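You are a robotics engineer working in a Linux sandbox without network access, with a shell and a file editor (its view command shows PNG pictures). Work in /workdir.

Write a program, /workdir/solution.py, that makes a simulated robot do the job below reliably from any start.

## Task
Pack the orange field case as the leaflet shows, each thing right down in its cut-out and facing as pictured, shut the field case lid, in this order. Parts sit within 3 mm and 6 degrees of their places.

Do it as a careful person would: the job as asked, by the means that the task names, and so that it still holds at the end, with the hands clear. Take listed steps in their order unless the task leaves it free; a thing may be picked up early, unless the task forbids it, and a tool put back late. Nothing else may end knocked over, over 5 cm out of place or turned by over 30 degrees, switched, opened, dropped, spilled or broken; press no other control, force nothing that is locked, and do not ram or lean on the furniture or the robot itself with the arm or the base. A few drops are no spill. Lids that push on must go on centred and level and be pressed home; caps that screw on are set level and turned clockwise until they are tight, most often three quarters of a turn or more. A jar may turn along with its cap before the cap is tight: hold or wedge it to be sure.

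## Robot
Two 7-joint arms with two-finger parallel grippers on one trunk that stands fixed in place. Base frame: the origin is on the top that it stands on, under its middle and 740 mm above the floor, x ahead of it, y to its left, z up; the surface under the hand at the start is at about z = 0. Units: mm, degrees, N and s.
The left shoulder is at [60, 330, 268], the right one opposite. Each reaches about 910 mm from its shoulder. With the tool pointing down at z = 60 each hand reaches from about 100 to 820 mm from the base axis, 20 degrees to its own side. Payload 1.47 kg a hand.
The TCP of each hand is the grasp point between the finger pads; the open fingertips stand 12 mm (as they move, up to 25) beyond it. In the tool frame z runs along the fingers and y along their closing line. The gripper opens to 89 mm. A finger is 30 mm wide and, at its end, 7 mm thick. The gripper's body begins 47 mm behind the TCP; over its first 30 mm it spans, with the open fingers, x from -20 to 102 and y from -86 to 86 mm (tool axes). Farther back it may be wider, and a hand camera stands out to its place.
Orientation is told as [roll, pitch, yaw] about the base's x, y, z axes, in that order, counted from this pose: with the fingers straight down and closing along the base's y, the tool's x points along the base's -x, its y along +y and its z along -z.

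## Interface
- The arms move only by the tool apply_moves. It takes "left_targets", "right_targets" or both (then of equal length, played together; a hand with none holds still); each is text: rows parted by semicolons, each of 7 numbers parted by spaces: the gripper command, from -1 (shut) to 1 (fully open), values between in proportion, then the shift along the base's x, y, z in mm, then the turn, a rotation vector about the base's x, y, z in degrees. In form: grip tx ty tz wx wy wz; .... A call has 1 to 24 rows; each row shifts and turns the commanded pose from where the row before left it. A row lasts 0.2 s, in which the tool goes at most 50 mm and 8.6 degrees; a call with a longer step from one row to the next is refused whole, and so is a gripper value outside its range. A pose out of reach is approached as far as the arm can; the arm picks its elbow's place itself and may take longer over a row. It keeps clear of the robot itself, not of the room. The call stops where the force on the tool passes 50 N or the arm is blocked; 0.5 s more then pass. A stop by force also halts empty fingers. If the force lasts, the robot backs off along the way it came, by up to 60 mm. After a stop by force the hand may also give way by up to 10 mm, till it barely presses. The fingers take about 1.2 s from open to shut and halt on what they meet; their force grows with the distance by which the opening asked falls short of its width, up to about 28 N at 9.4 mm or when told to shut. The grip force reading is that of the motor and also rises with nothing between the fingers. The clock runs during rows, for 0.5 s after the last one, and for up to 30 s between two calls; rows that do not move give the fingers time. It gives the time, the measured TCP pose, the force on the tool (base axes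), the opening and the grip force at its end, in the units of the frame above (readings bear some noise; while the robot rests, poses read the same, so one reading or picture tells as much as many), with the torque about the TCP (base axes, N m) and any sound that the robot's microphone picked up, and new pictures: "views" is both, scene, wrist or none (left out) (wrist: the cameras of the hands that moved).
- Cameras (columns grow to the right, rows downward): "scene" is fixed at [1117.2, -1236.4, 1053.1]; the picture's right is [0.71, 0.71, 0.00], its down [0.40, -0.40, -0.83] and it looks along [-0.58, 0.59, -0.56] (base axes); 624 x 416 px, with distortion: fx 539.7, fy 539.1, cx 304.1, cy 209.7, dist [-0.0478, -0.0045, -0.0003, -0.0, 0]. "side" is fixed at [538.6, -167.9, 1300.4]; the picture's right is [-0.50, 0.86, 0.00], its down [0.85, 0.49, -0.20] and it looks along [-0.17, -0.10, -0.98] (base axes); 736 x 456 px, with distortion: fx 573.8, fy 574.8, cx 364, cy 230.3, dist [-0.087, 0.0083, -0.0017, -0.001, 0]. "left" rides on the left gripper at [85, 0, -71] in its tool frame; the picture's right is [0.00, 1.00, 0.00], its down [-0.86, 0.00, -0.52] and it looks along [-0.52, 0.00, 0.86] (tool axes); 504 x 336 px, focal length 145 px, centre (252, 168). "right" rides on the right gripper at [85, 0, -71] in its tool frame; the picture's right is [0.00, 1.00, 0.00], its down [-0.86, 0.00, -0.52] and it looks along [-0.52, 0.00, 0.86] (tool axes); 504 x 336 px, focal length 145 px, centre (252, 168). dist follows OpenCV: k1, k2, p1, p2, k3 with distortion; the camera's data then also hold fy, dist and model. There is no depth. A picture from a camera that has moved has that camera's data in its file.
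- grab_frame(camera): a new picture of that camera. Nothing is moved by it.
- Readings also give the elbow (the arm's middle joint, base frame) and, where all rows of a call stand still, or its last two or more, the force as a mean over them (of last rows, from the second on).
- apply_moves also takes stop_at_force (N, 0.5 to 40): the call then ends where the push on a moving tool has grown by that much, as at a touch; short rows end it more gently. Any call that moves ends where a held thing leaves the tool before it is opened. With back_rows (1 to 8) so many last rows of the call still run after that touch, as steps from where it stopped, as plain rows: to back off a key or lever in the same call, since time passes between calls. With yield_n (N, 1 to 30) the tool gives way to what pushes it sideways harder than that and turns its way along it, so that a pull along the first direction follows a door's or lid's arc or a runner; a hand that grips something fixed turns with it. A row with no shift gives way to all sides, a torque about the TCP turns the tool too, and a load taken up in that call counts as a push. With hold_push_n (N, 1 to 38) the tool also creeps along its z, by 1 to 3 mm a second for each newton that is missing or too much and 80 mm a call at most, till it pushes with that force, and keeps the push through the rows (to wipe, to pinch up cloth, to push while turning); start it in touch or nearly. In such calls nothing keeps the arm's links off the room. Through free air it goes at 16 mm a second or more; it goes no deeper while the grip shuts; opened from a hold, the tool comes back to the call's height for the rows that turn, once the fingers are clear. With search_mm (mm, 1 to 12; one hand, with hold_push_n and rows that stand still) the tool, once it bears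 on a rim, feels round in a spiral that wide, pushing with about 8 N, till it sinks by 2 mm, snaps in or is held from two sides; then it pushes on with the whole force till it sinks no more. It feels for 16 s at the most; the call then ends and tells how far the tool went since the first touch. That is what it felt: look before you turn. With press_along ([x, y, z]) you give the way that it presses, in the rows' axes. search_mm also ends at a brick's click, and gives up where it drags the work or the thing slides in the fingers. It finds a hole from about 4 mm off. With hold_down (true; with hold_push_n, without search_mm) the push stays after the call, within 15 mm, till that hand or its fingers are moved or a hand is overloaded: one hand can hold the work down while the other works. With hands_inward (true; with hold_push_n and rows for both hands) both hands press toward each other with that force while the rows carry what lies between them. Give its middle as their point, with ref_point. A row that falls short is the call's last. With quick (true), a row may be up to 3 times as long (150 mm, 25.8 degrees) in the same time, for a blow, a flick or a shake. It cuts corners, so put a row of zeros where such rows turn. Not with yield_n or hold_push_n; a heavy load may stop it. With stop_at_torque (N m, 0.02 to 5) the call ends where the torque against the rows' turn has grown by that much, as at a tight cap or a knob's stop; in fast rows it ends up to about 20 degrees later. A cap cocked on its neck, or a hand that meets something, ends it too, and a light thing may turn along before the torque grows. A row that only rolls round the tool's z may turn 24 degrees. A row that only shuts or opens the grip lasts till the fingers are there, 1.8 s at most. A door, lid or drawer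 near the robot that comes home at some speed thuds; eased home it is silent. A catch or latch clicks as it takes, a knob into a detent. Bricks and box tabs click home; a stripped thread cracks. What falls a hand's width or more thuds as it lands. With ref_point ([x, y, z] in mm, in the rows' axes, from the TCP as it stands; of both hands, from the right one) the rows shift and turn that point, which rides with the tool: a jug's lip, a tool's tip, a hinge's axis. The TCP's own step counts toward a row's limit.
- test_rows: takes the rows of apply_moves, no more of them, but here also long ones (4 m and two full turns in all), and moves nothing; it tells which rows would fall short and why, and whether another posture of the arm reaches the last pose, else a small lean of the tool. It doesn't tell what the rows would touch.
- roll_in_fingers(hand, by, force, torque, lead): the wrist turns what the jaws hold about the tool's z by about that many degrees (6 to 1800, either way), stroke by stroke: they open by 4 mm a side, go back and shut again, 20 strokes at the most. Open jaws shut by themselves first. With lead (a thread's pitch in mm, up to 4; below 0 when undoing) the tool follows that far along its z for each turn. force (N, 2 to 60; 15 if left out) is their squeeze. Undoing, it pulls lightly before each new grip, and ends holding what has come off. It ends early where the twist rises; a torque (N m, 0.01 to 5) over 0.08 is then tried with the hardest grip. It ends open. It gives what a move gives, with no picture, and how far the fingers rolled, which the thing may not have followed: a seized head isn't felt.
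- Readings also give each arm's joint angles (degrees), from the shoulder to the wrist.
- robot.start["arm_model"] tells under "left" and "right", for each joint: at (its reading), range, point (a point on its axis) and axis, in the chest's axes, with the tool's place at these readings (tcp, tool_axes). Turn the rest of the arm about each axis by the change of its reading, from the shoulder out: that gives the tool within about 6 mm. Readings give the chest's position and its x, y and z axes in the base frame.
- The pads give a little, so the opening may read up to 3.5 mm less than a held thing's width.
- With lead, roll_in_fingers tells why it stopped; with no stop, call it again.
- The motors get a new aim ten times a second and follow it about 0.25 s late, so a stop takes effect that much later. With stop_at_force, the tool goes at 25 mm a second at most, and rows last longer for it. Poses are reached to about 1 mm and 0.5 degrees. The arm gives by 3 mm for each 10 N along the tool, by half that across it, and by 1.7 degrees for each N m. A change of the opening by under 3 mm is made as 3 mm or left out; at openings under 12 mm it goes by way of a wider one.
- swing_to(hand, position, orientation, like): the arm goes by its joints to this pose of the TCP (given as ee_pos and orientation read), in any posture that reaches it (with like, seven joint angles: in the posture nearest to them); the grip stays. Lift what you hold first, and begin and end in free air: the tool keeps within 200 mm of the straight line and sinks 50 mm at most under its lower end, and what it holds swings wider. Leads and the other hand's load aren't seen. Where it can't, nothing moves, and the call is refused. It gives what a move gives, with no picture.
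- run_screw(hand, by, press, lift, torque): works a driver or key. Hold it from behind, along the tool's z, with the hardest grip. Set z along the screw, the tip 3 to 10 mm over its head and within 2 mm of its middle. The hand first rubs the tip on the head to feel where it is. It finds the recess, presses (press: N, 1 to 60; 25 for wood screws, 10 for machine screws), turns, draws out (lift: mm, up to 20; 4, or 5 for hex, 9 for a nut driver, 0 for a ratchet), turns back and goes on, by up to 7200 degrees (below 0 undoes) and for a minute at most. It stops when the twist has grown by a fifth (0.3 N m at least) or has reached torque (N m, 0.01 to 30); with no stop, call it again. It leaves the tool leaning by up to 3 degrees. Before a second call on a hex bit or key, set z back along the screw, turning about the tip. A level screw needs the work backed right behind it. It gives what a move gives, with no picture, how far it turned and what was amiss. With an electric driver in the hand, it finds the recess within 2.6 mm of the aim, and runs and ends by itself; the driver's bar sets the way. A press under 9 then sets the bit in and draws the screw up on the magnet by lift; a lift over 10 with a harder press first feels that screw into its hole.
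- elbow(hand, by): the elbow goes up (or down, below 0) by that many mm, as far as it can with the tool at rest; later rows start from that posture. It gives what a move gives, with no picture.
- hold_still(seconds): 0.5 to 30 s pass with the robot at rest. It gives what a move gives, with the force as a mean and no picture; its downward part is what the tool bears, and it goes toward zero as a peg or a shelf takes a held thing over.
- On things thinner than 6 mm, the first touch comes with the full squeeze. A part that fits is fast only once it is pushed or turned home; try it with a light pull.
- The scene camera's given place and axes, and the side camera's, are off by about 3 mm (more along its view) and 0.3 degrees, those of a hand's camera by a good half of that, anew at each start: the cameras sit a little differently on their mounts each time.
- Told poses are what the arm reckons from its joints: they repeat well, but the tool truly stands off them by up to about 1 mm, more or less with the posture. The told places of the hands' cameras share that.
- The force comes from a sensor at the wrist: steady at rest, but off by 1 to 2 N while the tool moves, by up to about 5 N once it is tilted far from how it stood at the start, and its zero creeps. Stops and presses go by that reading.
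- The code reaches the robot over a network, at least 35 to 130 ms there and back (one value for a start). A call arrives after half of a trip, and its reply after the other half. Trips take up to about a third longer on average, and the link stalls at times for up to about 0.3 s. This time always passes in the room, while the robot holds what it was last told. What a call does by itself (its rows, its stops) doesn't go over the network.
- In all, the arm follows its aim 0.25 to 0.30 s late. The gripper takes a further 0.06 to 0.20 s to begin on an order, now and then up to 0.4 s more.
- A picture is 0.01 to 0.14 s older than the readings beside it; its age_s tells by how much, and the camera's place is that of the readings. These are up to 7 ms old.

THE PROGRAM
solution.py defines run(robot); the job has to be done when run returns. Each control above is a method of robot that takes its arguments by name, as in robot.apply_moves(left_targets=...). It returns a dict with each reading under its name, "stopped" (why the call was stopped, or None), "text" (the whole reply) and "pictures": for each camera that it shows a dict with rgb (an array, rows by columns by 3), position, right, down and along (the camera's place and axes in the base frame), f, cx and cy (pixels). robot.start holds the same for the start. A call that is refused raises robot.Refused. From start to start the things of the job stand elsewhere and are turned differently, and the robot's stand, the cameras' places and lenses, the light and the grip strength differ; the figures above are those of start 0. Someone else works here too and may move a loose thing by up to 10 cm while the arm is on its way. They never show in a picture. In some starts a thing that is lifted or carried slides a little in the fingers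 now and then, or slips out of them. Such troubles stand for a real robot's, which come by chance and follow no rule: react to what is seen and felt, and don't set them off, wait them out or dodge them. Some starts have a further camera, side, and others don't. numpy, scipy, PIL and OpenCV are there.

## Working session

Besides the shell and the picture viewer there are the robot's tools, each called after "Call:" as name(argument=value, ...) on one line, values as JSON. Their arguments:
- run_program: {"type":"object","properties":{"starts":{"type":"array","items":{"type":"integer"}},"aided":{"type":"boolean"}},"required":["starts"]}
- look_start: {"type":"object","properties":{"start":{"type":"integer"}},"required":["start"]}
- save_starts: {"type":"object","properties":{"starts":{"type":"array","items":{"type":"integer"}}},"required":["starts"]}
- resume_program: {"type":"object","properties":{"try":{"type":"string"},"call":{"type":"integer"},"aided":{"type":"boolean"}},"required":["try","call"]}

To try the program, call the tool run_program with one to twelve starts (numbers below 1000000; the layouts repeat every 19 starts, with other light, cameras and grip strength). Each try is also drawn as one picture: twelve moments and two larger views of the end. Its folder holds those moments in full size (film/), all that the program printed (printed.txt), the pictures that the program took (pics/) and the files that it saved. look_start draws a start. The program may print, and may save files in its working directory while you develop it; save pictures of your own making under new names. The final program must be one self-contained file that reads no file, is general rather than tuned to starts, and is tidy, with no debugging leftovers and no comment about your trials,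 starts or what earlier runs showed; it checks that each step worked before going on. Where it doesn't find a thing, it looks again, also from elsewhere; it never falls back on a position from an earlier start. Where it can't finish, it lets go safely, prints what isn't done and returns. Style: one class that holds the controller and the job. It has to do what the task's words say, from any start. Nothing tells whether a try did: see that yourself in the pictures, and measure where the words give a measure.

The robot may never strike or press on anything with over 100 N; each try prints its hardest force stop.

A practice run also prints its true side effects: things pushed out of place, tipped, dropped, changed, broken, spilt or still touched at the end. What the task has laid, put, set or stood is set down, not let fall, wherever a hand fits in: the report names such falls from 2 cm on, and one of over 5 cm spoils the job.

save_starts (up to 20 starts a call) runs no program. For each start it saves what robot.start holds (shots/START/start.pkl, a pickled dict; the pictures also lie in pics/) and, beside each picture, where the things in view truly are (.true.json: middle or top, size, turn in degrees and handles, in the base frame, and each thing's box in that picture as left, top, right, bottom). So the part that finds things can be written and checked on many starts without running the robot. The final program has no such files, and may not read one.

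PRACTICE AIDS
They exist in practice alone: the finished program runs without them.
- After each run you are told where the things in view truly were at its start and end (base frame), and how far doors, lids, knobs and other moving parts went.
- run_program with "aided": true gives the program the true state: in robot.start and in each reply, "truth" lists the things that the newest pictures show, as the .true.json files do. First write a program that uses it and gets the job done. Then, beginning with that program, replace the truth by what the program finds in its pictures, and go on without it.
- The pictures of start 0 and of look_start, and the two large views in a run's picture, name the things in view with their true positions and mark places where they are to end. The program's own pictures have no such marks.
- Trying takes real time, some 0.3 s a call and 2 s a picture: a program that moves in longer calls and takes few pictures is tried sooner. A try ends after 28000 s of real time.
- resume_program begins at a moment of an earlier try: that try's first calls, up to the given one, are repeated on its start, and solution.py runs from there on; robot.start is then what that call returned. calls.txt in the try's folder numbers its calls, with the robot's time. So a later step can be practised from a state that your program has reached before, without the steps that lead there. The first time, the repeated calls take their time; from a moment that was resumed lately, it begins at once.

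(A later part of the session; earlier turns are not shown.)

```bash
cd /workdir; cat src/4_move.py src/5_look.py
```

```text
    # ---- The arms and the room that they need

    def pose(self, hand='right'):
        return tool_pose(self.now[hand + '_ee_pos'], self.now[hand + '_orientation'])

    def forward(self, hand, joints):
        """For rows of joint angles: the tool's poses, and a point on each joint's axis with its direction."""
        arm, points, axes = self.arms[hand], [], []
        pose = np.tile(frame(self.now['chest position'], np.transpose(self.now['chest axes'])), (len(joints), 1, 1))
        for point, axis, angles in zip(np.array(arm['point']), unit(np.array(arm['axis'])), (joints - arm['at']).T):
            points.append(pose[:, :3, :3] @ point + pose[:, :3, 3])
            axes.append(pose[:, :3, :3] @ axis)
            link = nudge(np.outer(angles, np.r_[0, 0, 0, axis]))
            link[:, :3, 3] = point - link[:, :3, :3] @ point
            pose = pose @ link
        return pose @ frame(arm['tcp'], np.transpose(arm['tool_axes'])), np.stack(points, 1), np.stack(axes, 1)

    def inverse(self, hand, poses):
        """Joint angles, and which poses are within easy reach.

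        The elbow is up; the third joint does much of the turning outward, which keeps the shoulder off the lid."""
        side, free = 1 if hand == 'right' else -1, [0, 1, 3, 4, 5, 6]
        wrist = drawn_back(poses, 250)[:, :3, 3] - self.arms[hand]['point'][0]
        bearing, yaw = np.degrees(np.arctan2(wrist[:, 1], wrist[:, 0])), np.degrees(np.arctan2(-poses[:, 0, 1], poses[:, 1, 1]))
        joints = np.tile([0., 0, 0, 120, 0, 60, 0], (len(poses), 1))
        joints[:, 2] = .6 * np.minimum(side * bearing - 15, 0)
        joints[:, 0], joints[:, 6] = side * bearing - joints[:, 2], side * ((bearing - yaw) % 360 - 180)
        open_ = np.arange(len(poses))
        for _ in range(20):
            if len(open_):
                reached, links, axes = self.forward(hand, joints[open_])
                twist = Rotation.from_matrix(poses[open_, :3, :3] @ reached[:, :3, :3].transpose(0, 2, 1)).as_rotvec()
                error = np.c_[poses[open_, :3, 3] - reached[:, :3, 3], 200 * twist]
                rows = np.concatenate([np.cross(axes, reached[:, None, :3, 3] - links), 200 * axes], 2)[:, free]
                step = np.degrees(np.linalg.solve(rows @ rows.transpose(0, 2, 1) + 25 * np.eye(6), rows @ error[..., None]))[..., 0]
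                joints[np.ix_(open_, free)] += step * np.minimum(1, 25 / (abs(step).max(1, keepdims=True) + 1e-9))
                open_ = open_[abs(error).max(1) > 1]
        easy = ((joints > (-150, -100, -90, 22, -110, 10, -150)) & (joints < (150, 100, 90, 183, 110, 160, 150))).all(1)
        easy[open_] = False
        return joints, easy

    @staticmethod
    def body_points():
        """Points on the gripper's body and its camera, in the tool's frame."""
        across = [-52, -26, 0, 26, 52]
        camera = [(x, y, z) for x, z in ((50, -85), (70, -78), (86, -69), (102, -60), (115, -83), (90, -100)) for y in (-17, 0, 17)]
        return np.r_[lattice([-27, 0, 27], across, [-47, -65]), lattice([-35, 0, 35], across, [-85, -115, -145]),
                     lattice([-62, -48], [-16, 0, 16], [-80, -102, -125]), camera]

    def hand_points(self, opening):
        tip, half = fingertip(opening), opening / 2
        span, back = (np.interp(opening, [0, 31, 62, 89], values) for values in ([52, 66, 79, 86], [42, 44, 54, 66]))
        profile = [(half + out, tip - behind) for out, behind in ((0, 0), (7, 0), (8, 6), (13, 12), (14, 20), (18, 30), (25, 40), (33, 52))]
        profile += [(span, -back), (span - 10, -back - 25)]
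        return np.r_[[(x, side * y, z) for y, z in profile for side in (-1, 1) for x in (-15, -5, 5, 15)], self.body_points()]

    def obstacles(self, hand, but=()):
        """All that the hand has to keep clear of; the left one works only while the right one is parked."""
        other = self.pose('left') if hand == 'right' else tool_pose(PARKED['right'])
        fixed = [(self.board @ frame((0, 0, BOARD / 2)), np.array((140, 390, BOARD / 2))), (other @ frame((30, 0, -140)), np.array((90., 90, 160)))]
        rims = [(self.case @ frame((x, y, RIM - 2)), np.array(half)) for x, y, half in
                ((0, -148, (105., 2, 2)), (0, 148, (105., 2, 2)), (103, 0, (2., 150, 2)))]
        return fixed + rims + self.room_solids() + self.case_solids() + self.thing_solids(but)

    def clearance(self, hand, poses, points, solids):
        """For each tool pose the least gap of the arm and of these points on the tool, -1 out of reach; and the joint angles."""
        joints, gap = np.zeros((len(poses), 7)), np.full(len(poses), -1.)
        for chunk in np.array_split(np.arange(len(poses)), len(poses) // 1000 + 1):
            world = carry(poses[chunk], points)
            gap[chunk] = np.minimum(self.gaps(world, solids, 25.), world[..., 2]).min(1)
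        clear = gap > -3
        joints[clear], easy = self.inverse(hand, poses[clear])
        gap[clear] = np.where(easy, np.minimum(gap[clear], self.arm_gaps(hand, joints[clear], solids)), -9)
        return gap, joints

    def arm_gaps(self, hand, joints, solids):
        """For rows of joint angles the least gap of the arm; a leaning hand, whose wrist is less sure, is given more room."""
        tools, links, axes = self.forward(hand, joints)
        forearm = links[:, 5:6] + np.multiply(FOREARM, (-1, -1 if hand == 'right' else 1)) @ axes[:, 4:6]
        balls = np.concatenate([forearm, carry(tools, lattice([0], [0], range(-250, -160, 25)))], 1)
        lower = np.minimum(self.gaps(balls, solids, 90.), balls[..., 2]) - 45 - 15 * np.linalg.norm(tools[:, :2, 2:3], axis=1)
        upper = self.gaps(np.linspace(links[:, 1], links[:, 3], 13, axis=1)[:, 2:], self.case_solids()[2:], 60.) - 47
        return np.c_[lower, 3 * upper].min(1, initial=25)

    def between(self, hand, start, end, step):
        """Poses from start to end, about a step apart; the wrist turns the way that its joint allows."""
        ends = []
        for pose in (start, end):
            wrist = drawn_back(pose, 250)[:3, 3] - self.arms[hand]['point'][0]
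            angles, bearing = tool_angles(pose), np.degrees(np.arctan2(wrist[1], wrist[0]))
            ends.append(np.r_[pose[:3, 3], angles[:2], bearing + (angles[2] - bearing) % 360])
        change = ends[1] - ends[0]
        count = int(max(np.linalg.norm(change[:3]), 6 * np.linalg.norm(change[3:])) / step) + 1
        return [tool_pose(row[:3], row[3:]) for row in np.linspace(*ends, count + 1)[1:]]

    def route(self, hand, start, goal, points, solids):
        """The corners of a clear way for the tool, as low and as direct as may be, or None."""
        middle = self.case[0, 3]
        for height in (0, 100, 130, 170, 230, 330):
            for lane in (0, middle + 30, middle + 90):
                corners = [start] + [moved(end, [max(lane - end[0, 3], 0), 0, max(height - end[2, 3], 0), 0, 0, 0]) for end in (start, goal)] + [goal]
                path = np.array([start] + [pose for a, b in zip(corners, corners[1:]) for pose in self.between(hand, a, b, 10)])
                gap, joints = self.clearance(hand, path, points, solids)
                along = np.arange(len(path))
                wanted = np.minimum(np.minimum(gap[0] + along, gap[-1] + along[::-1]) - 3, 9)
                if gap[-1] > 0 and (gap > wanted).all() and abs(np.diff(joints[gap > -3], axis=0)).max(initial=0) < 20:
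                    return corners
        return None

    # ---- Moving

    def send(self, hand, rows, **options):
        """Plays rows of a shift and a turn; tells whether they ran to their end."""
        rows = [' '.join('%.3f' % value for value in (self.opening[hand] / 44.5 - 1, *row)) for row in rows]
        for first in range(0, len(rows), 24):
            reply = self.robot.apply_moves(**{hand + '_targets': ';'.join(rows[first:first + 24])}, **options)
            self.now.update(reply, heard=reply.get('heard'))
            if self.held and self.now[self.held.hand + '_gripper_width'] < self.held.width - 8 or 'left the tool' in str(reply['stopped']):
                self.lose_hold()
            if reply['stopped']:
                return False
        return True

    def path(self, hand, corners, step):
        """Poses from where the tool is through the corners, with a pause at each."""
        path = [self.pose(hand)]
        for corner in corners:
            path += self.between(hand, path[-1], corner, step) + [corner] * (corner is not corners[-1])
        return path[1:]

    def play(self, hand, path, **options):
        return self.send(hand, [difference(b, a) for a, b in zip([self.pose(hand)] + path, path)], **options)

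    def follow(self, hand, corners, step=42., **options):
        return self.play(hand, self.path(hand, corners, step), **options)

    def feel_to(self, hand, goal, force=6., step=4.):
        """Goes slowly toward the goal; tells whether it got there without a touch."""
        return self.follow(hand, [goal], step, stop_at_force=force)

    def settle(self, hand, goal):
        for _ in range(5):
            error = difference(goal, self.pose(hand))
            if abs(error).max() < .25 or not self.follow(hand, [goal], 5, stop_at_force=6):
                break

    def grip(self, hand, opening):
        self.opening[hand] = min(opening, 89)
        self.send(hand, [np.zeros(6)])

    def tool_points(self, hand):
        """Points on the hand and on what it holds."""
        if self.held and self.held.hand == hand:
            return self.loaded_points(self.held.thing.kind, self.held.width, self.held.pose)
        return self.hand_points(self.now[hand + '_gripper_width'])

    def loaded_points(self, kind, width, pose):
        """Points on a hand and on the thing in it, with room for the thing to slide."""
        shell = carry(pose, self.shell(kind))
        return np.r_[self.hand_points(width), shell, shell + (0, 0, 8)]

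    def shell(self, kind):
        return lattice(*[np.linspace(-half, half, int(half / 10) + 2) for half in self.models[kind].half])

    def try_travel(self, hand, goal):
        corners = self.route(hand, self.pose(hand), goal, self.tool_points(hand), self.obstacles(hand))
        if corners is None:
            return False
        path = self.path(hand, [b for a, b in zip(corners, corners[1:]) if not np.allclose(a, b)], 38.)
        for first in range(0, len(path), 8):
            if not self.play(hand, path[first:first + 8]):
                raise Setback('the way was blocked')
            self.straighten(hand)
        return True

    def travel(self, hand, goal):
        if not self.try_travel(hand, goal):
            raise Setback('there is no clear way')

    def swing(self, hand, goal):
        """Goes to a pose in free air by the joints."""
        like = self.inverse(hand, goal[None])[0][0]
        self.now.update(self.robot.swing_to(hand=hand, position=goal[:3, 3].tolist(), orientation=tool_angles(goal).tolist(), like=like.tolist()))

    def straighten(self, hand):
        """Brings the elbow back if it has wandered from where the plans have it."""
        pose = self.pose(hand)
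        if abs(self.now[hand + '_joint angles'][2] - self.inverse(hand, pose[None])[0][0, 2]) > 10:
            self.swing(hand, pose)

    def park(self, hand):
        self.travel(hand, tool_pose(PARKED[hand]))

    # ---- Looking

    def look(self):
        reply = self.robot.grab_frame(camera='right')
        self.now.update(reply)
        return self.make_view(reply['pictures']['right'], self.pose(), self.now['right_gripper_width'])

    def look_wide(self):
        """A picture with the fingers out of the way."""
        if self.opening['right'] < 89:
            self.grip('right', 89)
        return self.look()

    def try_look(self, pose):
        """A picture from this pose, in a list that is empty if the hand can't get there."""
        room = self.clearance('right', pose[None], self.hand_points(89), self.obstacles('right'))[0][0]
        return [self.look_wide()] if room > 3 and self.try_travel('right', pose) else []

    def look_from(self, base, places):
        return [view for x, y, height, yaw in places for view in self.try_look(base @ tool_pose((x, y, height), (0, 0, yaw)))]

    def look_at(self, place, side):
        """A near picture of the place, as much from that side as the arm can."""
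        spots = np.r_[lattice([65], [-125, -65, 0, 65, 125], [0]), lattice([10, -45], [0], [0])]
        poses = np.array([tool_pose((*place[:2], place[2] + height), (0, 0, yaw)) @ frame(-spot)
                          for height in (80, 120, 170) for yaw in range(45, 316, 45) for spot in spots])
        gap, joints = self.clearance('right', poses, self.hand_points(89), self.obstacles('right'))
        eyes = carry(poses, [(85, 0, -71)])[:, 0]
        sight = np.linspace(eyes, np.broadcast_to(place + (0, 0, 20), eyes.shape), 30)
        hidden = (self.gaps(sight, self.case_solids(), 10.) < 3).any(0)
        cost = (np.linalg.norm(unit(eyes - place) - unit(np.asarray(side, float)), axis=1) + np.linalg.norm(eyes - place, axis=1) / 250
                + abs(joints[:, 6]) / 400 + hidden)
        for k in np.flatnonzero(gap > 15)[np.argsort(cost[gap > 15])][:8]:
            views = self.try_look(poses[k])
            if views:
                return views
        return []

    def find_case(self):
        """Finds the case from above, then measures it and the camera's mount from nearer; gives the near pictures."""
        before = self.case
        for shift in ((0, 0, 0), (-60, 120, 0), (40, -120, 0)):
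            self.swing('right', tool_pose(np.add(PARKED['right'], shift)))
            view = self.look_wide()
            score, case = self.spot_case(view)
            if score > .7:
                self.case = case
                self.fit_case([view], (4, 2))
                self.board = self.case if before is None else self.board
                views = self.look_from(self.case, CASE_VIEWS)
                if self.fit_case([view] + views, (10, 5, 3, 2, 1.5), calibrate=True) > .5:
                    return views
        raise Setback('the open case is not to be seen')

    def check_case(self, view):
        """Follows the case if it has been shifted a little; tells whether it is there."""
        before = self.case
        for reaches in ((2.5, 1.5), (12, 6, 3, 2, 1.5)):
            share = self.fit_case([view], reaches)
            self.log_case(share, before)
            if share > .4:
                return True
            self.case = before
        return False

    def loose(self):
        return [thing for thing in self.things if thing.slot is None and not (self.held and self.held.thing is thing)]

    def update_things(self, views, around=None, radius=700., stacked=False):
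        """Searches for the loose things that are missing or aren't where they were."""
        for thing in sorted(self.loose(), key=lambda thing: not self.models[thing.kind].walls):
            before = thing.pose
            if before is not None:
                if around is not None and np.linalg.norm(before[:2, 3] - around) > radius:
                    continue
                share, area = self.agreement(thing.kind, before, views, self.occluders(before[:3, 3], [thing]))
                if share > .45 or area < self.models[thing.kind].half[:2].prod():
                    continue
            thing.pose = None
            found = self.search(thing.kind, views, self.board[:2, 3] if around is None else around, radius + 120, stacked)
            thing.pose, thing.tried = before if found is None else found, []

    def survey(self, views=()):
        """Searches the table, from other sides too and on top of the other things if one is missing."""
        for height, yaw, stacked in ((170, 180, False), (190, 130, True), (150, 230, True)):
            views = list(views)[-9:] + self.look_from(self.board, [(x, y, height, yaw) for x, y in TABLE_VIEWS])
            self.update_things(views, stacked=stacked)
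            if all(thing.pose is not None for thing in self.loose()):
                return

    def inspect(self, thing):
        """Measures the thing from near by, searching for it anew if it isn't there."""
        for attempt in range(5):
            if thing.pose is None or attempt == 2:
                thing.pose = None
                self.survey()
            if thing.pose is None:
                break
            place, views, there = thing.pose[:3, 3], [], False
            level = thing.pose[:3, 2] * (1, 1, 0)
            sides = [(0, .5, 1), (0, -.5, 1)] if np.linalg.norm(level) < .7 else np.outer((1, -1), unit(level)) + (0, 0, 1)
            for side in [*sides, (1, 0, 1), (-1, 0, 1)]:
                views += self.look_at(place, side)
                if len(views) > 1:
                    there, certain = self.measure(thing, views)
                    if certain or not there:
                        break
            there = there and (certain or attempt > 2 or self.models[thing.kind].colour != 'white')
            if not there:
                thing.pose = None
            self.update_things(views, place[:2], 140.)
            if there:
                return
        raise Setback('the %s is not to be found' % thing.kind)
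```

```bash
cd /workdir; cat src/6_plan.py src/7_job.py
```

```text
    # ---- Planning

    def grasp_costs(self, thing, hand, poses, allowed=True, approach=APPROACHES[0], ways=()):
        """How awkward each grasp is with the thing at each of the poses; infinite where it can't be made.

        The ways are changes of the tool's pose that have to be clear as well."""
        model, solids, (spare, lean) = self.models[thing.kind], self.obstacles(hand, [thing]), approach
        tools = poses[:, None] @ model.grasps
        allowed = allowed & (abs(tools[..., 2, 1]) < (.2 if model.round else .6)) & (tools[..., 2, 2] < -.55) & (abs(lean[3]) * model.widths < 700)
        tools = tools @ at_pads(lean)
        costs = np.full(tools.shape[:2], np.inf)
        for width in np.unique(model.widths):
            chosen, points = allowed & (model.widths == width), self.hand_points(width + spare)
            gap, joints = self.clearance(hand, tools[chosen], points, solids)
            for way in ways:
                clear = gap > .5
                gap[clear] = np.minimum(gap[clear], self.clearance(hand, way(tools[chosen][clear]), points, solids)[0])
            awkward = 6 / (abs(gap) + 1) + 4 * (1 + tools[chosen][:, 2, 2]) + (joints[:, 6] / 130) ** 6
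            awkward += 30 / (abs(joints[:, 3]) + 1) + 40 / (abs(joints[:, 5]) + 1) + (joints[:, 4] / 70) ** 4
            costs[chosen] = np.where(gap > .5, awkward, np.inf)
        return costs + model.dislike + 6 * (hand == 'left')

    def taking_costs(self, thing, hand, poses):
        """The costs of picking the thing up, by approach, pose and grasp; what has failed before costs more."""
        ways = [lambda tools, move=move, distance=distance: move(tools, distance) for move in (drawn_back, raised) for distance in (20, 45)]
        costs = np.array([self.grasp_costs(thing, hand, poses, True, approach, ways) + 2.5 * bool(k) + abs(approach[1][3]) / 6
                          for k, approach in enumerate(APPROACHES)])
        for other, tool in thing.tried:
            tools = np.array([poses[:, None] @ self.models[thing.kind].grasps @ at_pads(lean) for _, lean in APPROACHES])
            costs += 8 * (np.linalg.norm((tools - tool)[..., :3, :] * (20, 20, 20, 1), axis=(3, 4)) < 6) * (other == hand)
        return costs

    def free_places(self, thing):
        """Poses in which the thing may be set down for a new grasp, and how awkward each is."""
        model, solids, poses = self.models[thing.kind], self.thing_solids([thing]) + self.case_solids()[:1], []
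        for side in (-1, 1):
            for ys, count in (([230, 280, 330], 2), ([470], 1)):
                spots = carry(self.board, lattice([-75, -25, 25, 75], side * np.array(ys), [25]))
                worth = self.gaps(spots, solids, 100.) - np.abs(np.linalg.norm(spots[:, :2] - (60, -330), axis=1) - 430) / 20
                for _ in range(count):
                    spot = spots[worth.argmax()]
                    worth[np.linalg.norm(spots - spot, axis=1) < 80] = -99
                    poses += [frame(spot, turn(0, 0, yaw) @ axes) for axes in model.rests for yaw in range(0, 360, 45)]
        poses = np.array(poses)
        ground = self.ground(poses[:, :3, 3])
        poses[:, 2, 3] = ground + self.height(thing.kind, poses)
        room = self.gaps(carry(poses, self.shell(thing.kind)), solids).min(1)
        awkward = 40 / np.maximum(room, 1) + np.linalg.norm(poses[:, :2, 3] - thing.pose[:2, 3], axis=1) / 400
        return poses[room > 10], (awkward + 3 * (poses[:, 2, 2] < .7) + (ground == 0))[room > 10]

    def plan(self, thing, slot=None, away_from=None):
        """The first move on the cheapest way to the cut-out, or else to a free place away from a point; None if there is none."""
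        model, pose = self.models[thing.kind], thing.pose
        if model.round and abs(pose[2, 2]) < .9:
            pose = pose @ frame(axes=turn(0, 0, np.degrees(np.arctan2(pose[2, 1], pose[2, 0]))))
        starts = np.array([pose @ frame(axes=axes) for axes in model.equals])
        goals = np.array([self.place(slot) @ frame(axes=axes) for axes in model.equals[::6]] if slot is not None else []).reshape(-1, 4, 4)
        ends = self.grasp_costs(thing, 'right', goals, model.inserting, APPROACHES[1], [lambda tools: raised(tools, 45)])
        take = self.taking_costs(thing, 'right', starts)
        step = self.first_move(thing, 'right', starts, take[:2], goals, ends, 24.)
        if step:
            step.slot = slot
            return step
        places, awkward = self.free_places(thing)
        holds = self.grasp_costs(thing, 'right', places)
        if slot is None:
            onward = awkward + np.where(np.linalg.norm(places[:, :2, 3] - away_from[:2], axis=1) < 170, np.inf, 20 * (places[:, 2, 2] < .7))
        else:
            to_go = finish = ends.min(0)
            for _ in range(4):
                onward = (holds + to_go).min(1) + awkward + 10
                to_go = np.minimum(finish, (holds + onward[:, None]).min(0, initial=np.inf))
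        return (self.first_move(thing, 'right', starts, take, places, holds + onward[:, None])
                or self.first_move(thing, 'left', starts, self.taking_costs(thing, 'left', starts), places,
                                   self.grasp_costs(thing, 'left', places) + onward[:, None]))

    def first_move(self, thing, hand, starts, take, goals, ends, limit=np.inf):
        """The cheapest pair of a grasp and a place to let go that has a clear way between them.

        A thing taken with a leaning hand may or may not turn with the pads, so half of the lean is reckoned with."""
        model, solids = self.models[thing.kind], self.obstacles(hand, [thing])
        total = take.min((0, 1)) + ends
        for _ in range(30):
            if not total.min(initial=np.inf) < limit:
                return None
            goal, k = np.unravel_index(total.argmin(), total.shape)
            approach, start = np.unravel_index(take[..., k].argmin(), take.shape[:2])
            (spare, lean), width = APPROACHES[approach], model.widths[k]
            grasp = model.grasps[k] @ at_pads(lean * (0, 0, 1, .5, 0, 0))
            tool, release = starts[start] @ model.grasps[k] @ at_pads(lean), goals[goal] @ grasp
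            way_out = np.array([drawn_back(release, 20), drawn_back(release, 45)])
            if (self.clearance(hand, way_out, self.hand_points(width + 6), solids)[0].min() > 0
                    and self.route(hand, raised(tool, 45), raised(release, 45), self.loaded_points(thing.kind, width, np.linalg.inv(grasp)), solids)):
                return Record(thing=thing, hand=hand, start=starts[start], grasp=grasp, tool=tool, width=width, spare=spare,
                              roll=lean[3], goal=goals[goal], slot=None)
            total[:, k] += 1.5
            total[goal] += .5
            total[goal, k] = np.inf
        return None

    def make_room(self, thing):
        """A move that takes a neighbour out of the thing's way."""
        others = [other for other in self.loose() if other is not thing and other.pose is not None]
        gaps = [self.gaps(carry(thing.pose, self.shell(thing.kind)), [(other.pose, self.models[other.kind].half)]).min() for other in others]
        for gap, other in sorted(zip(gaps, others), key=lambda pair: pair[0]):
            if gap < 130:
                self.inspect(other)
                step = self.plan(other, away_from=thing.pose[:3, 3])
                if step:
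                    return step
        raise Setback('the %s can not be grasped' % thing.kind)

    # ---- Handling

    def lose_hold(self):
        """Reckons with the thing lying under the hand."""
        held, self.held = self.held, None
        if held:
            held.thing.pose = self.pose(held.hand) @ held.pose
            held.thing.pose[2, 3] = self.ground(held.thing.pose[:3, 3]) + self.height(held.thing.kind, held.thing.pose)
        raise Setback('the fingers lost their hold')

    def still_there(self, thing):
        views, solids = [self.look()], self.occluders(thing.pose[:3, 3], [thing])
        pose = self.fit_flat(thing.kind, thing.pose, views, solids)
        share, area = self.agreement(thing.kind, pose, views, solids)
        self.log_there(thing, pose, share, area)
        return area < 150 or share > .5 and np.linalg.norm((pose - thing.pose)[:3, 3]) < 4.5

    def pick(self, step):
        thing, hand, tool = step.thing, step.hand, step.tool
        thing.pose = step.start
        thing.tried.append((hand, tool))
        self.grip(hand, step.width + step.spare)
        self.travel(hand, drawn_back(tool, 45))
        if hand == 'right' and not self.still_there(thing):
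            raise Setback('the %s is no longer where it was' % thing.kind)
        self.settle(hand, drawn_back(tool, 45))
        if not (self.feel_to(hand, drawn_back(tool, 20)) and self.feel_to(hand, tool)):
            raise Setback('the fingers met something on their way to the %s' % thing.kind)
        self.settle(hand, tool)
        self.grip(hand, 0)
        width = self.now[hand + '_gripper_width']
        if not -5 < width - step.width < 3 + abs(step.roll) / 4:
            self.grip(hand, step.width + step.spare)
            thing.pose = thing.pose if width > 8 else None
            raise Setback('the fingers did not close on the %s as they should' % thing.kind)
        slack = np.linalg.inv(self.pose(hand)) @ tool
        pitch = np.degrees(np.arctan2(slack[0, 2], slack[2, 2]))
        self.held = Record(thing=thing, hand=hand, origin=thing.pose, width=step.width,
                           pose=frame(slack[:3, 3] * (1, 0, 1), turn(0, pitch, 0)) @ np.linalg.inv(step.grasp))
        if step.slot is not None:
            self.check_hold(self.look())
        if not self.follow(hand, [raised(self.pose(hand), 45)], 15, stop_at_force=10):
            raise Setback('the %s does not come free' % thing.kind)

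    def check_hold(self, view):
        """Measures where along the pads the held thing is; they keep it centred and square."""
        held = self.held
        pose, share = self.fit_top(held.thing.kind, view.tool @ held.pose, [view], [], (3, 0, 0, 0, 0, 0), view.tool)
        self.log_hold('grip', view, np.linalg.inv(view.tool) @ pose, share)
        if share > .4:
            held.pose = (held.pose + np.linalg.inv(view.tool) @ pose) / 2

    def tool_for(self, pose, height):
        """Where the tool has to be for the held thing to be that high above the pose."""
        return raised(pose, height) @ np.linalg.inv(self.held.pose)

    def let_go(self, spare):
        held, self.held = self.held, None
        held.thing.pose = self.pose(held.hand) @ held.pose
        self.grip(held.hand, held.width + spare)
        self.follow(held.hand, [drawn_back(self.pose(held.hand), 45)], 15)

    def set_down(self, pose):
        hand = self.held.hand
        self.travel(hand, self.tool_for(pose, 45))
        if self.feel_to(hand, self.tool_for(pose, 12), 4.):
            self.feel_to(hand, self.tool_for(pose, -8), 4., 1.5)
        self.let_go(10)

    def lower(self, goal):
        """Lowers the held thing till it bears on something; tells whether that is the cut-out's floor.

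        A thing that has slid down in the fingers meets both the rim and the floor early."""
        depth = FOAM - FLOOR
        for height, step in ((depth + 8, 3.), (depth + 5.5, 3.), (depth + 3, 3.), (-6, 1.5)):
            if not self.feel_to('right', self.tool_for(goal, height), 4.5, step):
                break
            self.log_aim(goal, height)
        if 1.5 < self.height_over(goal) < depth - 3:
            self.log_aim(goal, -1)
            self.feel_to('right', self.tool_for(goal, -6), 6., 1.5)
        self.log_aim(goal, -1)
        return self.height_over(goal) < depth - 6

    def height_over(self, goal):
        return (self.pose() @ self.held.pose - goal)[2, 3]

    def insert(self, slot, goal):
        """Puts the held thing into its cut-out; where it meets the rim, it is lifted and tried a little to one side."""
        way = np.linalg.inv(self.place(slot)) @ goal
        self.travel('right', self.tool_for(goal, 48))
        for poke in POKES:
            self.feel_to('right', self.tool_for(goal, 35), 4.5)
            if not self.check_case(self.look()):
                raise Setback('the case is no longer where it was')
            goal = self.place(slot) @ way
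            if self.lower(moved(goal, np.r_[aim(self.pose(), (*poke, 0)), 0, 0, 0])):
                return self.let_go(6)
        raise Setback('the %s does not go into its cut-out' % self.held.thing.kind)

    def sits(self, kind, pose, slot):
        place = self.place(slot)
        return np.linalg.norm((pose - place)[:3, 3]) < 2.2 and self.same_way(kind, pose, place, 9 if self.models[kind].round else 4)

    def seen_seated(self, thing, slot, views):
        """Whether the pictures show the thing down in its cut-out, the right way round."""
        kind, place = thing.kind, self.place(slot)
        solids = self.occluders(place[:3, 3], [thing], 0.)
        pose, share = self.fit_top(kind, place, views, solids, (3, 3, 0, 0, 0, 3))
        marks = max(self.mark_score(kind, pose @ frame(axes=axes), views, solids) for axes in self.models[kind].equals)
        self.log_seat(kind, pose, place, share, marks, self.agreement(kind, pose, views, solids)[0])
        return share > .45 and marks > .1 and self.sits(kind, pose, slot) and self.agreement(kind, pose, views, solids)[0] > .5

    def transfer(self, step):
        if step.hand == 'left':
            self.park('right')
        self.pick(step)
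        if step.slot is None:
            self.set_down(step.goal)
        else:
            self.insert(step.slot, step.goal)
        step.thing.tried = []
        if step.hand == 'left':
            self.park('left')

    def free_hands(self):
        """Sets down what is held, where it came from if that can be, and takes the hands up."""
        for back in (True, False):
            try:
                if self.held and back:
                    self.set_down(self.held.origin)
                elif self.held:
                    self.feel_to(self.held.hand, raised(self.pose(self.held.hand), -self.pose(self.held.hand)[2, 3]), 4., 2.)
                    self.let_go(10)
            except Setback as setback:
                print('While letting go,', setback)
        for hand in ('right', 'left'):
            if self.pose(hand)[2, 3] < 100:
                self.feel_to(hand, raised(drawn_back(self.pose(hand), 20), 30), 15.)

    # ---- The job

    def regain_view(self):
        """Makes sure of the case's place after a setback."""
        self.try_travel('left', tool_pose(PARKED['left']))
        if not any(self.check_case(view) for view in self.look_from(self.case, CASE_VIEWS[:1])):
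            self.find_case()
        for thing in self.things:
            if thing.slot is not None:
                thing.pose = self.place(thing.slot)

    def pack(self, slot):
        """Brings a thing into this cut-out, by way of new grasps if need be."""
        kind, place, upset = LEAFLET[slot][0], self.place(slot)[:3, 3], False
        for _ in range(14):
            thing = min((thing for thing in self.loose() if thing.kind == kind),
                        key=lambda thing: -1 if thing.pose is None else np.linalg.norm(thing.pose[:3, 3] - place))
            try:
                if upset:
                    self.regain_view()
                self.inspect(thing)
                seated, upset = self.sits(kind, thing.pose, slot), False
                if not seated:
                    step = self.plan(thing, slot) or self.make_room(thing)
                    self.log_step(step)
                    self.transfer(step)
                    seated = step.slot is not None and self.seen_seated(thing, slot, [self.look()])
                if seated:
                    thing.slot, thing.pose = slot, self.place(slot)
                    return
            except (Setback, self.robot.Refused) as setback:
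                print('Trying again, as', setback)
                self.free_hands()
                upset = True
        raise Setback('the %s could not be packed' % kind)

    def pack_all(self):
        """Fills the cut-outs in the leaflet's order, then looks them all over and mends what isn't right."""
        for _ in range(3):
            for slot in range(len(LEAFLET)):
                if all(thing.slot != slot for thing in self.things):
                    self.pack(slot)
            views = self.look_from(self.case, PACKED_VIEWS)
            self.fit_case(views, (2.5, 1.5))
            for thing in self.things:
                if not self.seen_seated(thing, thing.slot, views):
                    thing.slot = None
            if not self.loose():
                return
        raise Setback('not everything sits in its cut-out')

    def tab_pose(self, angle, lean, deep, forward):
        """The tool's pose on the lid's tab; deep and forward tell where on the pads the tab lies."""
        tab = carry(frame(HINGE, turn(0, -angle, 0)), [(225.5, 0, 16)])[0]
        return self.case @ tool_pose(tab, (0, -lean, 180)) @ frame((15 - forward, 0, deep - fingertip(TAB)))

    def swing_lid(self, angles, hold):
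        """Takes the tab and carries it along its arc, giving way to what pulls along the lid or its hinge."""
        idle, give = np.array(self.now['right_ft_force']), np.zeros(6)
        self.grip('right', 0)
        if abs(self.now['right_gripper_width'] - TAB) > 5:
            raise Setback("the fingers did not close on the lid's tab")
        for angle in angles:
            goal = moved(self.tab_pose(angle, *hold), give)
            if not (self.follow('right', [goal], 12) if angle > 4 else self.feel_to('right', goal, 20., 2.)):
                break
            across = self.case[:3, :3] @ turn(0, -angle, 0)[:, 2]
            force = self.now['right_ft_force'] - idle
            give[:3] += .15 * (force - across * (force @ across))
            self.log_lid(angle, force, give)

    def lower_lid(self):
        """Pulls the open lid upright by its tab, shifts the grip and takes the lid down."""
        self.grip('right', TAB + 24)
        self.travel('right', drawn_back(self.tab_pose(LID_OPEN, *TAB_HIGH), 40))
        if not self.feel_to('right', self.tab_pose(LID_OPEN, *TAB_HIGH), 4.):
            raise Setback("the fingers met something on their way to the lid's tab")
        self.settle('right', self.tab_pose(LID_OPEN, *TAB_HIGH))
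        self.swing_lid((96, 90, 84), TAB_HIGH)
        self.grip('right', TAB + 22)
        self.follow('right', [self.tab_pose(84, *TAB_LOW)], 12)
        self.swing_lid([*range(78, 0, -6), -1.5], TAB_LOW)

    def press_lid(self):
        """Takes the tab of a lid that is down, and presses it home."""
        self.follow('right', [raised(self.tab_pose(0, *TAB_LOW), 120)])
        self.feel_to('right', self.tab_pose(1, *TAB_LOW), 4.)
        self.swing_lid([-4], TAB_LOW)

    def latched(self):
        """Whether the lid, held by its tab, is down and stays so under a light pull."""
        self.log_lid('end', self.now['right_ft_force'], self.now['heard'])
        self.grip('right', TAB + 10)
        self.grip('right', 0)
        down = abs(difference(self.pose(), self.tab_pose(0, *TAB_LOW))[:3]).max() < 14 and abs(self.now['right_gripper_width'] - TAB) < 5
        return down and not self.feel_to('right', raised(self.pose(), 7), 4., 1.)

    def shut_lid(self):
        is_open = True
        for _ in range(4):
            try:
                self.lower_lid() if is_open else self.press_lid()
                if self.latched():
                    return
            except (Setback, self.robot.Refused) as setback:
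                print('Trying again, as', setback)
            finally:
                self.log_lid('pull', self.pose()[:3, 3], self.now['heard'])
                self.grip('right', TAB + 24)
                self.follow('right', [drawn_back(self.pose(), 60)], 20)
            self.follow('right', [raised(self.pose(), 400 - self.pose()[2, 3]), tool_pose(PARKED['right'])])
            is_open = self.spot_case(self.look())[0] > .7
            if is_open:
                self.regain_view()
        raise Setback('the lid is not latched')

    def run(self):
        try:
            self.swing('left', tool_pose(PARKED['left']))
            views = self.find_case()
            self.board = self.case
            self.balance_white(views)
            self.survey(views)
            self.pack_all()
            self.shut_lid()
            print('The case is packed and its lid is latched.')
        except (Setback, self.robot.Refused) as setback:
            self.free_hands()
            missing = ', '.join(thing.kind for thing in self.things if thing.slot is None) or 'nothing'
            print('Stopped, as %s. The lid is not latched. Not packed: %s.' % (setback, missing))
```

```bash
cd /workdir; cat src/8_debug.py src/9_tail.py dev/hack2.py dev/build.sh; ls runs | tail -20
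```

```text
    def say(self, *a):
        with open('log.txt', 'a') as f:
            print('%4.0f' % self.now['time'], *[np.round(np.array(x, float), 2).tolist() if isinstance(x, (np.ndarray, float, np.floating)) else x for x in a], file=f)

    def true(self, kind, near):
        word = {'green box': 'green prop', 'purple box': 'purple', 'red pot': 'red filter', 'teal pot': 'teal', 'pink pot': 'pink'}.get(kind, kind)
        T = [t for t in self.now.get('truth') or [] if word in t['name'] and 'size' in t]
        if not T: return ''
        t = min(T, key=lambda t: np.linalg.norm(np.array(t['centre']) - near))
        return 'TRUE-EST %s y%s T%s' % (np.round(np.array(t['centre']) - near, 1).tolist(), t['yaw'], t.get('tilt'))

    def keep(self, view, tag):
        import pickle
        self.n = getattr(self, 'n', 0) + 1
        d = {k: v for k, v in vars(view).items() if k not in ('shares', 'evidence', 'free')}; d['rgb'] = view.rgb.astype(np.uint8); d['kind'] = None
        pickle.dump(dict(view=d, tag=tag, time=self.now['time'], case=self.case, board=self.board, mount=self.mount, white=self.white, truth=self.now.get('truth'), things=[dict(vars(t)) for t in self.things],
                         held=self.held and {k: (v.kind if k == 'thing' else v) for k, v in vars(self.held).items()}, now={k: v for k, v in self.now.items() if k not in ('pictures', 'text')}), open('v%03d.pkl' % self.n, 'wb'))

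    def log_hold(self, tag, view, pose, share):
        self.say(' ', tag, difference(pose, self.held.pose)[[0, 2, 4]], 'at', np.r_[pose[[0, 2], 3], np.degrees(np.arcsin(pose[0, 2]))], share, 'w', self.now['right_gripper_width'], self.true(self.held.thing.kind, (view.tool @ pose)[:3, 3]), 'v', self.n)

    def log_there(self, thing, pose, share, area):
        self.say('  there', (pose - thing.pose)[:3, 3], share, round(area), self.true(thing.kind, thing.pose[:3, 3]), 'v', self.n)

    def log_case(self, share, before):
        self.say('  case', difference(self.case, before)[[0, 1, 5]], share)

    def log_aim(self, goal, height):
        self.say('  aim' if height > 0 else '  low', difference(self.pose() @ self.held.pose, goal), *(() if height > 0 else ('J', np.round(self.now['right_joint angles']).astype(int).tolist())))

    def log_seat(self, kind, pose, place, share, marks, agree):
        self.say('  seat', kind, difference(pose, place)[[0, 1, 5]], share, marks, agree, 'v', self.n)

    def log_step(self, step):
        self.say('STEP', step.thing.kind, step.hand, 'w', step.width, step.spare, 'from', (step.start - self.board)[:3, 3].round(), step.start[2, :3], tool_angles(step.tool).round(), 'to',
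                 step.slot if step.slot is not None else ((step.goal - self.board)[:3, 3].round().tolist(), step.goal[2, :3].round().tolist()), tool_angles(step.goal @ step.grasp).round(), np.array(self.dbg_m, float), 'v', self.n)

    def log_lid(self, angle, force, give):
        self.say('  lid', angle, force, give if not isinstance(give, np.ndarray) else give[:3])

    _swing = swing

    def swing(self, hand, goal):
        j = np.array(self.now[hand + '_joint angles']); self._swing(hand, goal)
        d = np.array(self.now[hand + '_joint angles']) - j
        P = self.forward(hand, j + np.linspace(0, 1, 9)[:, None] * d)[0][:, :3, 3]
        if self.held or abs(d[2]) > 20: self.say('  swing', 'held' if self.held else '', d.round(), abs(P - np.linspace(P[0], P[-1], 9)).max(0).round())

    _look, _measure, _send, _search, _free_hands = look, measure, send, search, free_hands

    def free_hands(self):
        import sys
        self.say('SETBACK', sys.exc_info()[1], 'v', self.n, (self.pose() - self.board)[:3, 3], self.now['right_gripper_width'], self.now['right_ft_force'])
        self._free_hands()

    def look(self):
        import sys
        view = self._look(); f = sys._getframe(1)
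        while f.f_code.co_name in ('try_look', 'look_wide'): f = f.f_back
        self.keep(view, f.f_code.co_name); return view

    def measure(self, thing, views):
        r = self._measure(thing, views); self.dbg_m = self.dbg
        if not all(r) and hasattr(self, 'n'): self.say('  measure', thing.kind, [bool(x) for x in r], np.array(self.dbg, float), 'v', self.n)
        return r

    def search(self, kind, views, around, radius, stacked=False):
        r = self._search(kind, views, around, radius, stacked)
        if hasattr(self, 'n') and (r is None or any(t.slot is not None for t in self.things) or radius < 600): self.say('  search', kind, None if r is None else (r - self.board)[:3, 3].round(), 'v', self.n)
        return r

    def send(self, hand, rows, **options):
        r = self._send(hand, rows, **options)
        if not r and 'as much as was asked' not in self.now['stopped']: self.say('  STOP', self.now['stopped'][:150], self.pose(hand)[:3, 3].round(), np.round(self.now[hand + '_joint angles']))
        if self.now['heard']: self.say('  HEARD', self.now['heard'])
        return r


def run(robot):
    Packer(robot).run()

    _first_move, _travel, _pack, _inspect = first_move, travel, pack, inspect

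    def first_move(self, thing, hand, *a):
        if hand == 'right' and thing.pose[1, 3] > 130 and not hasattr(self, 'lefted'):
            return None
        r = self._first_move(thing, hand, *a)
        if hand == 'left': self.lefted = 1; self.say('LEFT', thing.kind, r is not None)
        return r

    def travel(self, hand, goal):
        import sys
        if not hasattr(self, 'dice'): self.dice = np.random.default_rng(int(self.robot.start['pictures']['right']['rgb'].sum()) + SALT)
        h = self.held
        if h and hand == 'right' and not getattr(h.thing, 'dropped', 0) and sys._getframe(2).f_code.co_name == 'transfer':
            h.thing.dropped = 1
            if self.dice.random() < (1 if h.thing.kind == 'drone' else .35 if h.thing.kind == 'pack' else .65):
                corners = self.route(hand, self.pose(hand), goal, self.tool_points(hand), self.obstacles(hand))
                if corners:
                    path = self.path(hand, [b for a, b in zip(corners, corners[1:]) if not np.allclose(a, b)], 20.)
                    k = self.dice.integers(len(path)); stop = path[k]
                    tilted = moved(raised(stop, 15), np.r_[0, 0, 0, self.dice.uniform(-32, 32, 2), 0] * (self.dice.random() < .6))
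                    if not self.try_travel(hand, tilted): self.try_travel(hand, stop)
                    self.opening[hand] = 89; self.send(hand, [np.zeros(6)])
                    self.say('DROP', h.thing.kind, (self.pose() @ h.pose - self.board)[:3, 3].round(), tool_angles(self.pose()).round())
                    self.lose_hold()
        self._travel(hand, goal)

    def inspect(self, thing):
        try:
            self._inspect(thing)
            self.say('  inspected', thing.kind, (thing.pose - self.board)[:3, 3].round(), thing.pose[2, :3], self.true(thing.kind, thing.pose[:3, 3]), 'v', self.n)
        except Setback:
            thing.misses = getattr(thing, 'misses', 0) + 1
            if thing.misses > 1: raise KeyError
            raise

    def pack(self, slot):
        try:
            self._pack(slot)
        except (Setback, KeyError):
            thing = min((t for t in self.loose() if t.kind == LEAFLET[slot][0]), key=lambda t: -getattr(t, 'misses', 0) - getattr(t, 'dropped', 0))
            print('GIVEN UP', thing.kind); self.say('GIVEN UP', thing.kind, 'v', self.n); thing.slot = slot; self.gave_up = 1
            if slot == 12: raise Setback('test over')
        if slot == 12 and hasattr(self, 'gave_up'): raise Setback('test over')


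SALT = 0
cd /workdir; cat src/[0-9]_*.py > solution.py; python -m py_compile solution.py
018_start42
018_start43
018_start44
018_start45
018_start46
018_start47
018_start51
018_start55
019_start37
019_start41
019_start43
019_start55
020_start37
020_start38
020_start39
020_start41
020_start42
020_start43
020_start45
020_start50
```

```bash
cd /workdir/runs; grep -c LEFT 020_start*/log.txt; grep LEFT 020_start*/log.txt; echo; head -90 020_start45/log.txt | cut -c1-220
```

```text
020_start37/log.txt:1
020_start38/log.txt:1
020_start39/log.txt:2
020_start41/log.txt:1
020_start42/log.txt:0
020_start43/log.txt:1
020_start45/log.txt:1
020_start50/log.txt:2
020_start37/log.txt:1196 LEFT red pot True
020_start38/log.txt:1323 LEFT teal pot True
020_start39/log.txt:1348 LEFT camera True
020_start39/log.txt:1776 LEFT teal pot False
020_start41/log.txt:1058 LEFT camera False
020_start43/log.txt:1186 LEFT green box True
020_start45/log.txt:2075 LEFT pack False
020_start50/log.txt: 648 LEFT pack False
020_start50/log.txt: 729 LEFT pack False

   4   swing  [-20.0, -46.0, -27.0, 34.0, -15.0, 10.0, 135.0] [53.0, 30.0, 35.0]
   8   swing  [64.0, 31.0, -31.0, -20.0, -17.0, -8.0, -143.0] [11.0, 19.0, 23.0]
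  98   inspected drone [-95.0, -275.0, 28.0] [-0.0, -0.0, 1.0] TRUE-EST [0.0, -0.0, -0.0] y90.0 T0 v 16
  98 STEP drone right w 55.0 12 from [-95.0, -275.0, 28.0] [-0.0, -0.0, 1.0] [0.0, -0.0, 90.0] to 0 [0.0, 0.0, 90.0] [0.78, 4654.41, 0.3, 1.0, 0.75] v 16
 104   there [-0.17, -0.64, 0.0] 0.78 4199 TRUE-EST [0.0, -0.0, -0.0] y90.0 T0 v 17
 118   grip [0.16, 0.0, -0.0] at [-0.1, 26.4, 0.3] 0.65 w 54.8 TRUE-EST [0.2, 0.1, -0.0] y90.0 T0 v 18
 126 DROP drone [24.0, -161.0, 159.0] [13.0, 9.0, 91.0]
 126 SETBACK the fingers lost their hold v 18 [29.82, -156.46, 184.3] 88.4 [0.3, -0.2, 0.1]
 131   case [-0.11, -0.02, -0.01] 0.95
 135   measure drone [False, False] [0.21, 1613.48, 0.15, 1.0, 0.0] v 21
 135   search pack [20.0, -271.0, 54.0] v 21
 135   search drone [-28.0, -192.0, 51.0] v 21
 154   inspected drone [-21.0, -193.0, 62.0] [-0.33, 0.19, 0.92] TRUE-EST [0.4, -0.4, -3.5] y87.0 T31 v 23
 154 STEP drone right w 55.0 12 from [-21.0, -193.0, 62.0] [-0.33, 0.19, 0.92] [-11.0, -19.0, 88.0] to 0 [0.0, 0.0, 90.0] [0.78, 4294.19, 0.33, 0.0, 0.61] v 23
 163   there [-1.23, -8.29, -0.3] 0.7 4283 TRUE-EST [0.4, -0.4, -3.5] y87.0 T31 v 24
 163 SETBACK the drone is no longer where it was v 24 [-36.28, -215.76, 127.7] 66.4 [0.3, 0.7, 0.4]
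 171   case [-0.28, -0.09, -0.0] 1.0
 183   inspected drone [-22.0, -192.0, 62.0] [-0.26, 0.18, 0.95] TRUE-EST [0.7, -1.1, -4.4] y87.0 T31 v 27
 183 STEP drone right w 55.0 12 from [-22.0, -192.0, 62.0] [-0.26, 0.18, 0.95] [11.0, 15.0, -92.0] to 0 [0.0, 0.0, -90.0] [0.77, 4409.23, 0.31, 0.0, 0.66] v 27
 193   swing  [-27.0, 11.0, 28.0, -0.0, 24.0, 1.0, -18.0] [0.0, 3.0, 8.0]
 193   there [0.1, 4.52, 0.25] 0.75 4829 TRUE-EST [0.7, -1.1, -4.4] y87.0 T31 v 28
 193 SETBACK the drone is no longer where it was v 28 [-35.18, -209.36, 129.7] 66.4 [0.1, 1.0, 0.2]
 201   case [0.35, 0.12, -0.02] 1.0
 212   inspected drone [-22.0, -192.0, 63.0] [-0.24, 0.17, 0.96] TRUE-EST [0.7, -1.1, -4.7] y87.0 T31 v 31
 212 STEP drone right w 55.0 12 from [-22.0, -192.0, 63.0] [-0.24, 0.17, 0.96] [-10.0, -14.0, 88.0] to 0 [0.0, 0.0, 90.0] [0.77, 4432.84, 0.24, 0.0, 0.64] v 31
 222   there [-0.84, -6.5, 0.26] 0.71 4232 TRUE-EST [0.7, -1.1, -4.7] y87.0 T31 v 32
 222 SETBACK the drone is no longer where it was v 32 [-35.18, -209.46, 129.9] 66.4 [0.0, 0.4, 0.3]
 229   case [0.06, -0.09, -0.01] 1.0
 240   inspected drone [-22.0, -192.0, 62.0] [-0.25, 0.18, 0.95] TRUE-EST [0.7, -1.1, -4.1] y87.0 T31 v 35
 240 STEP drone right w 55.0 12 from [-22.0, -192.0, 62.0] [-0.25, 0.18, 0.95] [10.0, 14.0, -92.0] to 0 [0.0, 0.0, -90.0] [0.77, 4420.79, 0.24, 0.0, 0.65] v 35
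 250   there [-0.15, 4.07, 0.17] 0.76 4838 TRUE-EST [0.7, -1.1, -4.1] y87.0 T31 v 36
 265   grip [-0.38, 0.0, 0.0] at [0.22, 26.37, 0.04] 0.3 w 55.2 TRUE-EST [1.0, -2.7, -4.1] y91.0 T30 v 37
 274   case [-0.38, -0.15, 0.11] 1.0
 276   aim [-0.73, 0.62, 28.43, 0.16, 0.0, 0.05]
 277   aim [-0.32, -0.17, 25.23, -0.04, -0.0, -0.25]
 278   aim [0.03, 0.38, 22.73, -0.14, 0.1, -0.25]
 280   low [-0.22, 1.43, 17.83, -0.04, 0.2, -0.25] J [10, -20, -10, 162, -6, 39, -85]
 281   case [0.07, 0.34, -0.01] 1.0
 283   aim [-0.83, -0.47, 28.92, -0.14, 0.1, -0.15]
 284   aim [-0.62, -0.17, 25.02, -0.14, 0.3, -0.05]
 285   aim [-0.78, -0.03, 22.43, 0.16, 0.2, 0.25]
 286   low [-0.47, 0.47, 18.23, 0.16, 0.4, 0.06] J [11, -20, -11, 162, -6, 39, -85]
 288   case [0.35, -0.37, 0.04] 1.0
 290   aim [0.3, -0.15, 28.23, -0.14, -0.0, 0.11]
 291   aim [-0.65, 0.47, 25.14, 0.56, 0.1, 0.11]
 292   aim [0.4, 0.9, 23.33, -0.04, -0.0, -0.29]
 293   low [0.25, 1.24, 20.73, 0.06, -0.1, -0.29] J [10, -21, -11, 162, -6, 39, -85]
 295   case [-0.22, 0.05, -0.01] 1.0
 296   low [0.79, -2.06, 35.23, -0.04, -0.1, 0.12] J [10, -24, -11, 161, -6, 43, -85]
 297   case [0.18, 0.07, 0.04] 1.0
 298   low [-0.95, 0.41, 35.13, -0.04, -0.1, 0.08] J [10, -24, -10, 161, -6, 43, -85]
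 299   case [-0.09, -0.36, 0.07] 1.0
 300   low [-0.28, -1.5, 34.03, 0.06, 0.2, -0.39] J [10, -23, -10, 161, -6, 43, -85]
 301   case [-0.14, 0.19, -0.05] 1.0
 303   low [1.04, 0.83, 33.43, -0.24, -0.1, 0.16] J [10, -23, -10, 161, -6, 42, -85]
 304   case [0.06, 0.02, -0.02] 1.0
 305   low [-0.96, 1.02, 32.81, -0.14, 0.1, 0.08] J [10, -23, -10, 161, -6, 42, -85]
 306   case [0.14, 0.28, -0.03] 1.0
 308   aim [0.04, 0.5, 28.53, 0.46, 0.1, -0.29]
 309   aim [-0.22, 0.27, 25.13, -0.04, -0.0, 0.11]
 310   aim [-0.07, 0.27, 24.13, -0.04, -0.1, 0.11]
 312   low [0.08, 1.2, 18.73, 0.26, 0.0, -0.19] J [11, -21, -11, 162, -6, 39, -85]
 312 SETBACK the drone does not go into its cut-out v 46 [-64.48, -75.76, 95.1] 55.2 [0.4, 2.8, -1.1]
 325   case [0.7, 0.71, -0.86] 0.13
 325   case [-0.38, 10.53, -2.48] 0.18
 363   search pack [8.0, -275.0, 36.0] v 54
 363   inspected drone [-28.0, -135.0, 70.0] [-0.0, 0.0, 1.0] TRUE-EST [0.5, 0.4, -0.0] y97.0 T0 v 54
 363 STEP drone right w 55.0 12 from [-28.0, -135.0, 70.0] [-0.0, 0.0, 1.0] [-0.0, -0.0, 96.0] to 0 [0.0, 0.0, 102.0] [0.76, 4519.8, 0.32, 1.0, 0.64] v 54
 373   there [0.42, -0.07, 0.0] 0.79 4206 TRUE-EST [0.5, 0.4, -0.0] y97.0 T0 v 55
 388   grip [-0.04, 0.0, 0.0] at [-0.8, 25.5, 0.0] 0.63 w 55.2 TRUE-EST [0.1, 0.4, -0.0] y96.0 T1 v 56
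 393   case [0.09, 0.12, -0.02] 1.0
 394   aim [-0.09, 0.67, 28.3, 0.02, -0.1, 0.08]
 395   aim [0.61, -1.23, 25.8, 0.02, -0.1, 0.08]
 397   aim [-0.52, 0.87, 22.6, 0.0, 0.0, -0.42]
 398   low [-0.01, 0.32, 18.1, -0.1, -0.02, -0.32] J [2, -14, -13, 156, -5, 38, 72]
 400   case [0.17, 0.13, -0.02] 1.0
 402   aim [-0.44, -0.07, 28.1, -0.1, -0.02, 0.1]
 402   aim [-0.24, 0.03, 25.5, -0.1, -0.02, 0.1]
 403   aim [-0.41, 0.18, 23.1, 0.23, 0.36, 0.1]
 408   low [0.69, 0.17, 0.3, -0.24, 0.16, -0.4] J [2, -10, -13, 157, -5, 34, 72]
 411   seat drone [-0.14, -0.44, -0.75] 0.7 0.3 0.78 v 59
 422   measure pack [True, False] [0.67, 2196.78, 0.0, 0.0, 0.0] v 61
 430   measure pack [True, False] [0.76, 1014.87, 0.0, 0.0, 0.0] v 62
 441   inspected pack [8.0, -286.0, 46.0] [-0.28, 0.92, -0.28] TRUE-EST [-2.4, 8.4, -28.5] y118.0 T90 v 63
 441 STEP pack right w 74.0 12 from [8.0, -286.0, 46.0] [-0.28, 0.92, -0.28] [17.0, 3.0, 72.0] to ([-74.0, -470.0, 10.0], [0.0, 1.0, 0.0]) [0.0, 20.0, 180.0] [0.75, 1501.19, 0.36, 0.0, 0.0] v 63
 467   there [-1.26, -7.42, 0.0] 0.69 2324 TRUE-EST [-2.4, 8.4, -28.5] y118.0 T90 v 64
 467 SETBACK the pack is no longer where it was v 64 [26.02, -289.56, 109.6] 88.4 [0.5, -0.3, 0.4]
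 476   case [-0.44, -0.17, 0.0] 1.0
 491   measure pack [True, False] [0.76, 2299.67, 0.0, 0.0, 0.0] v 67
 498   inspected pack [12.0, -284.0, 64.0] [0.03, -0.88, -0.47] TRUE-EST [-7.3, -23.0, -38.4] y90.0 T0 v 68
```

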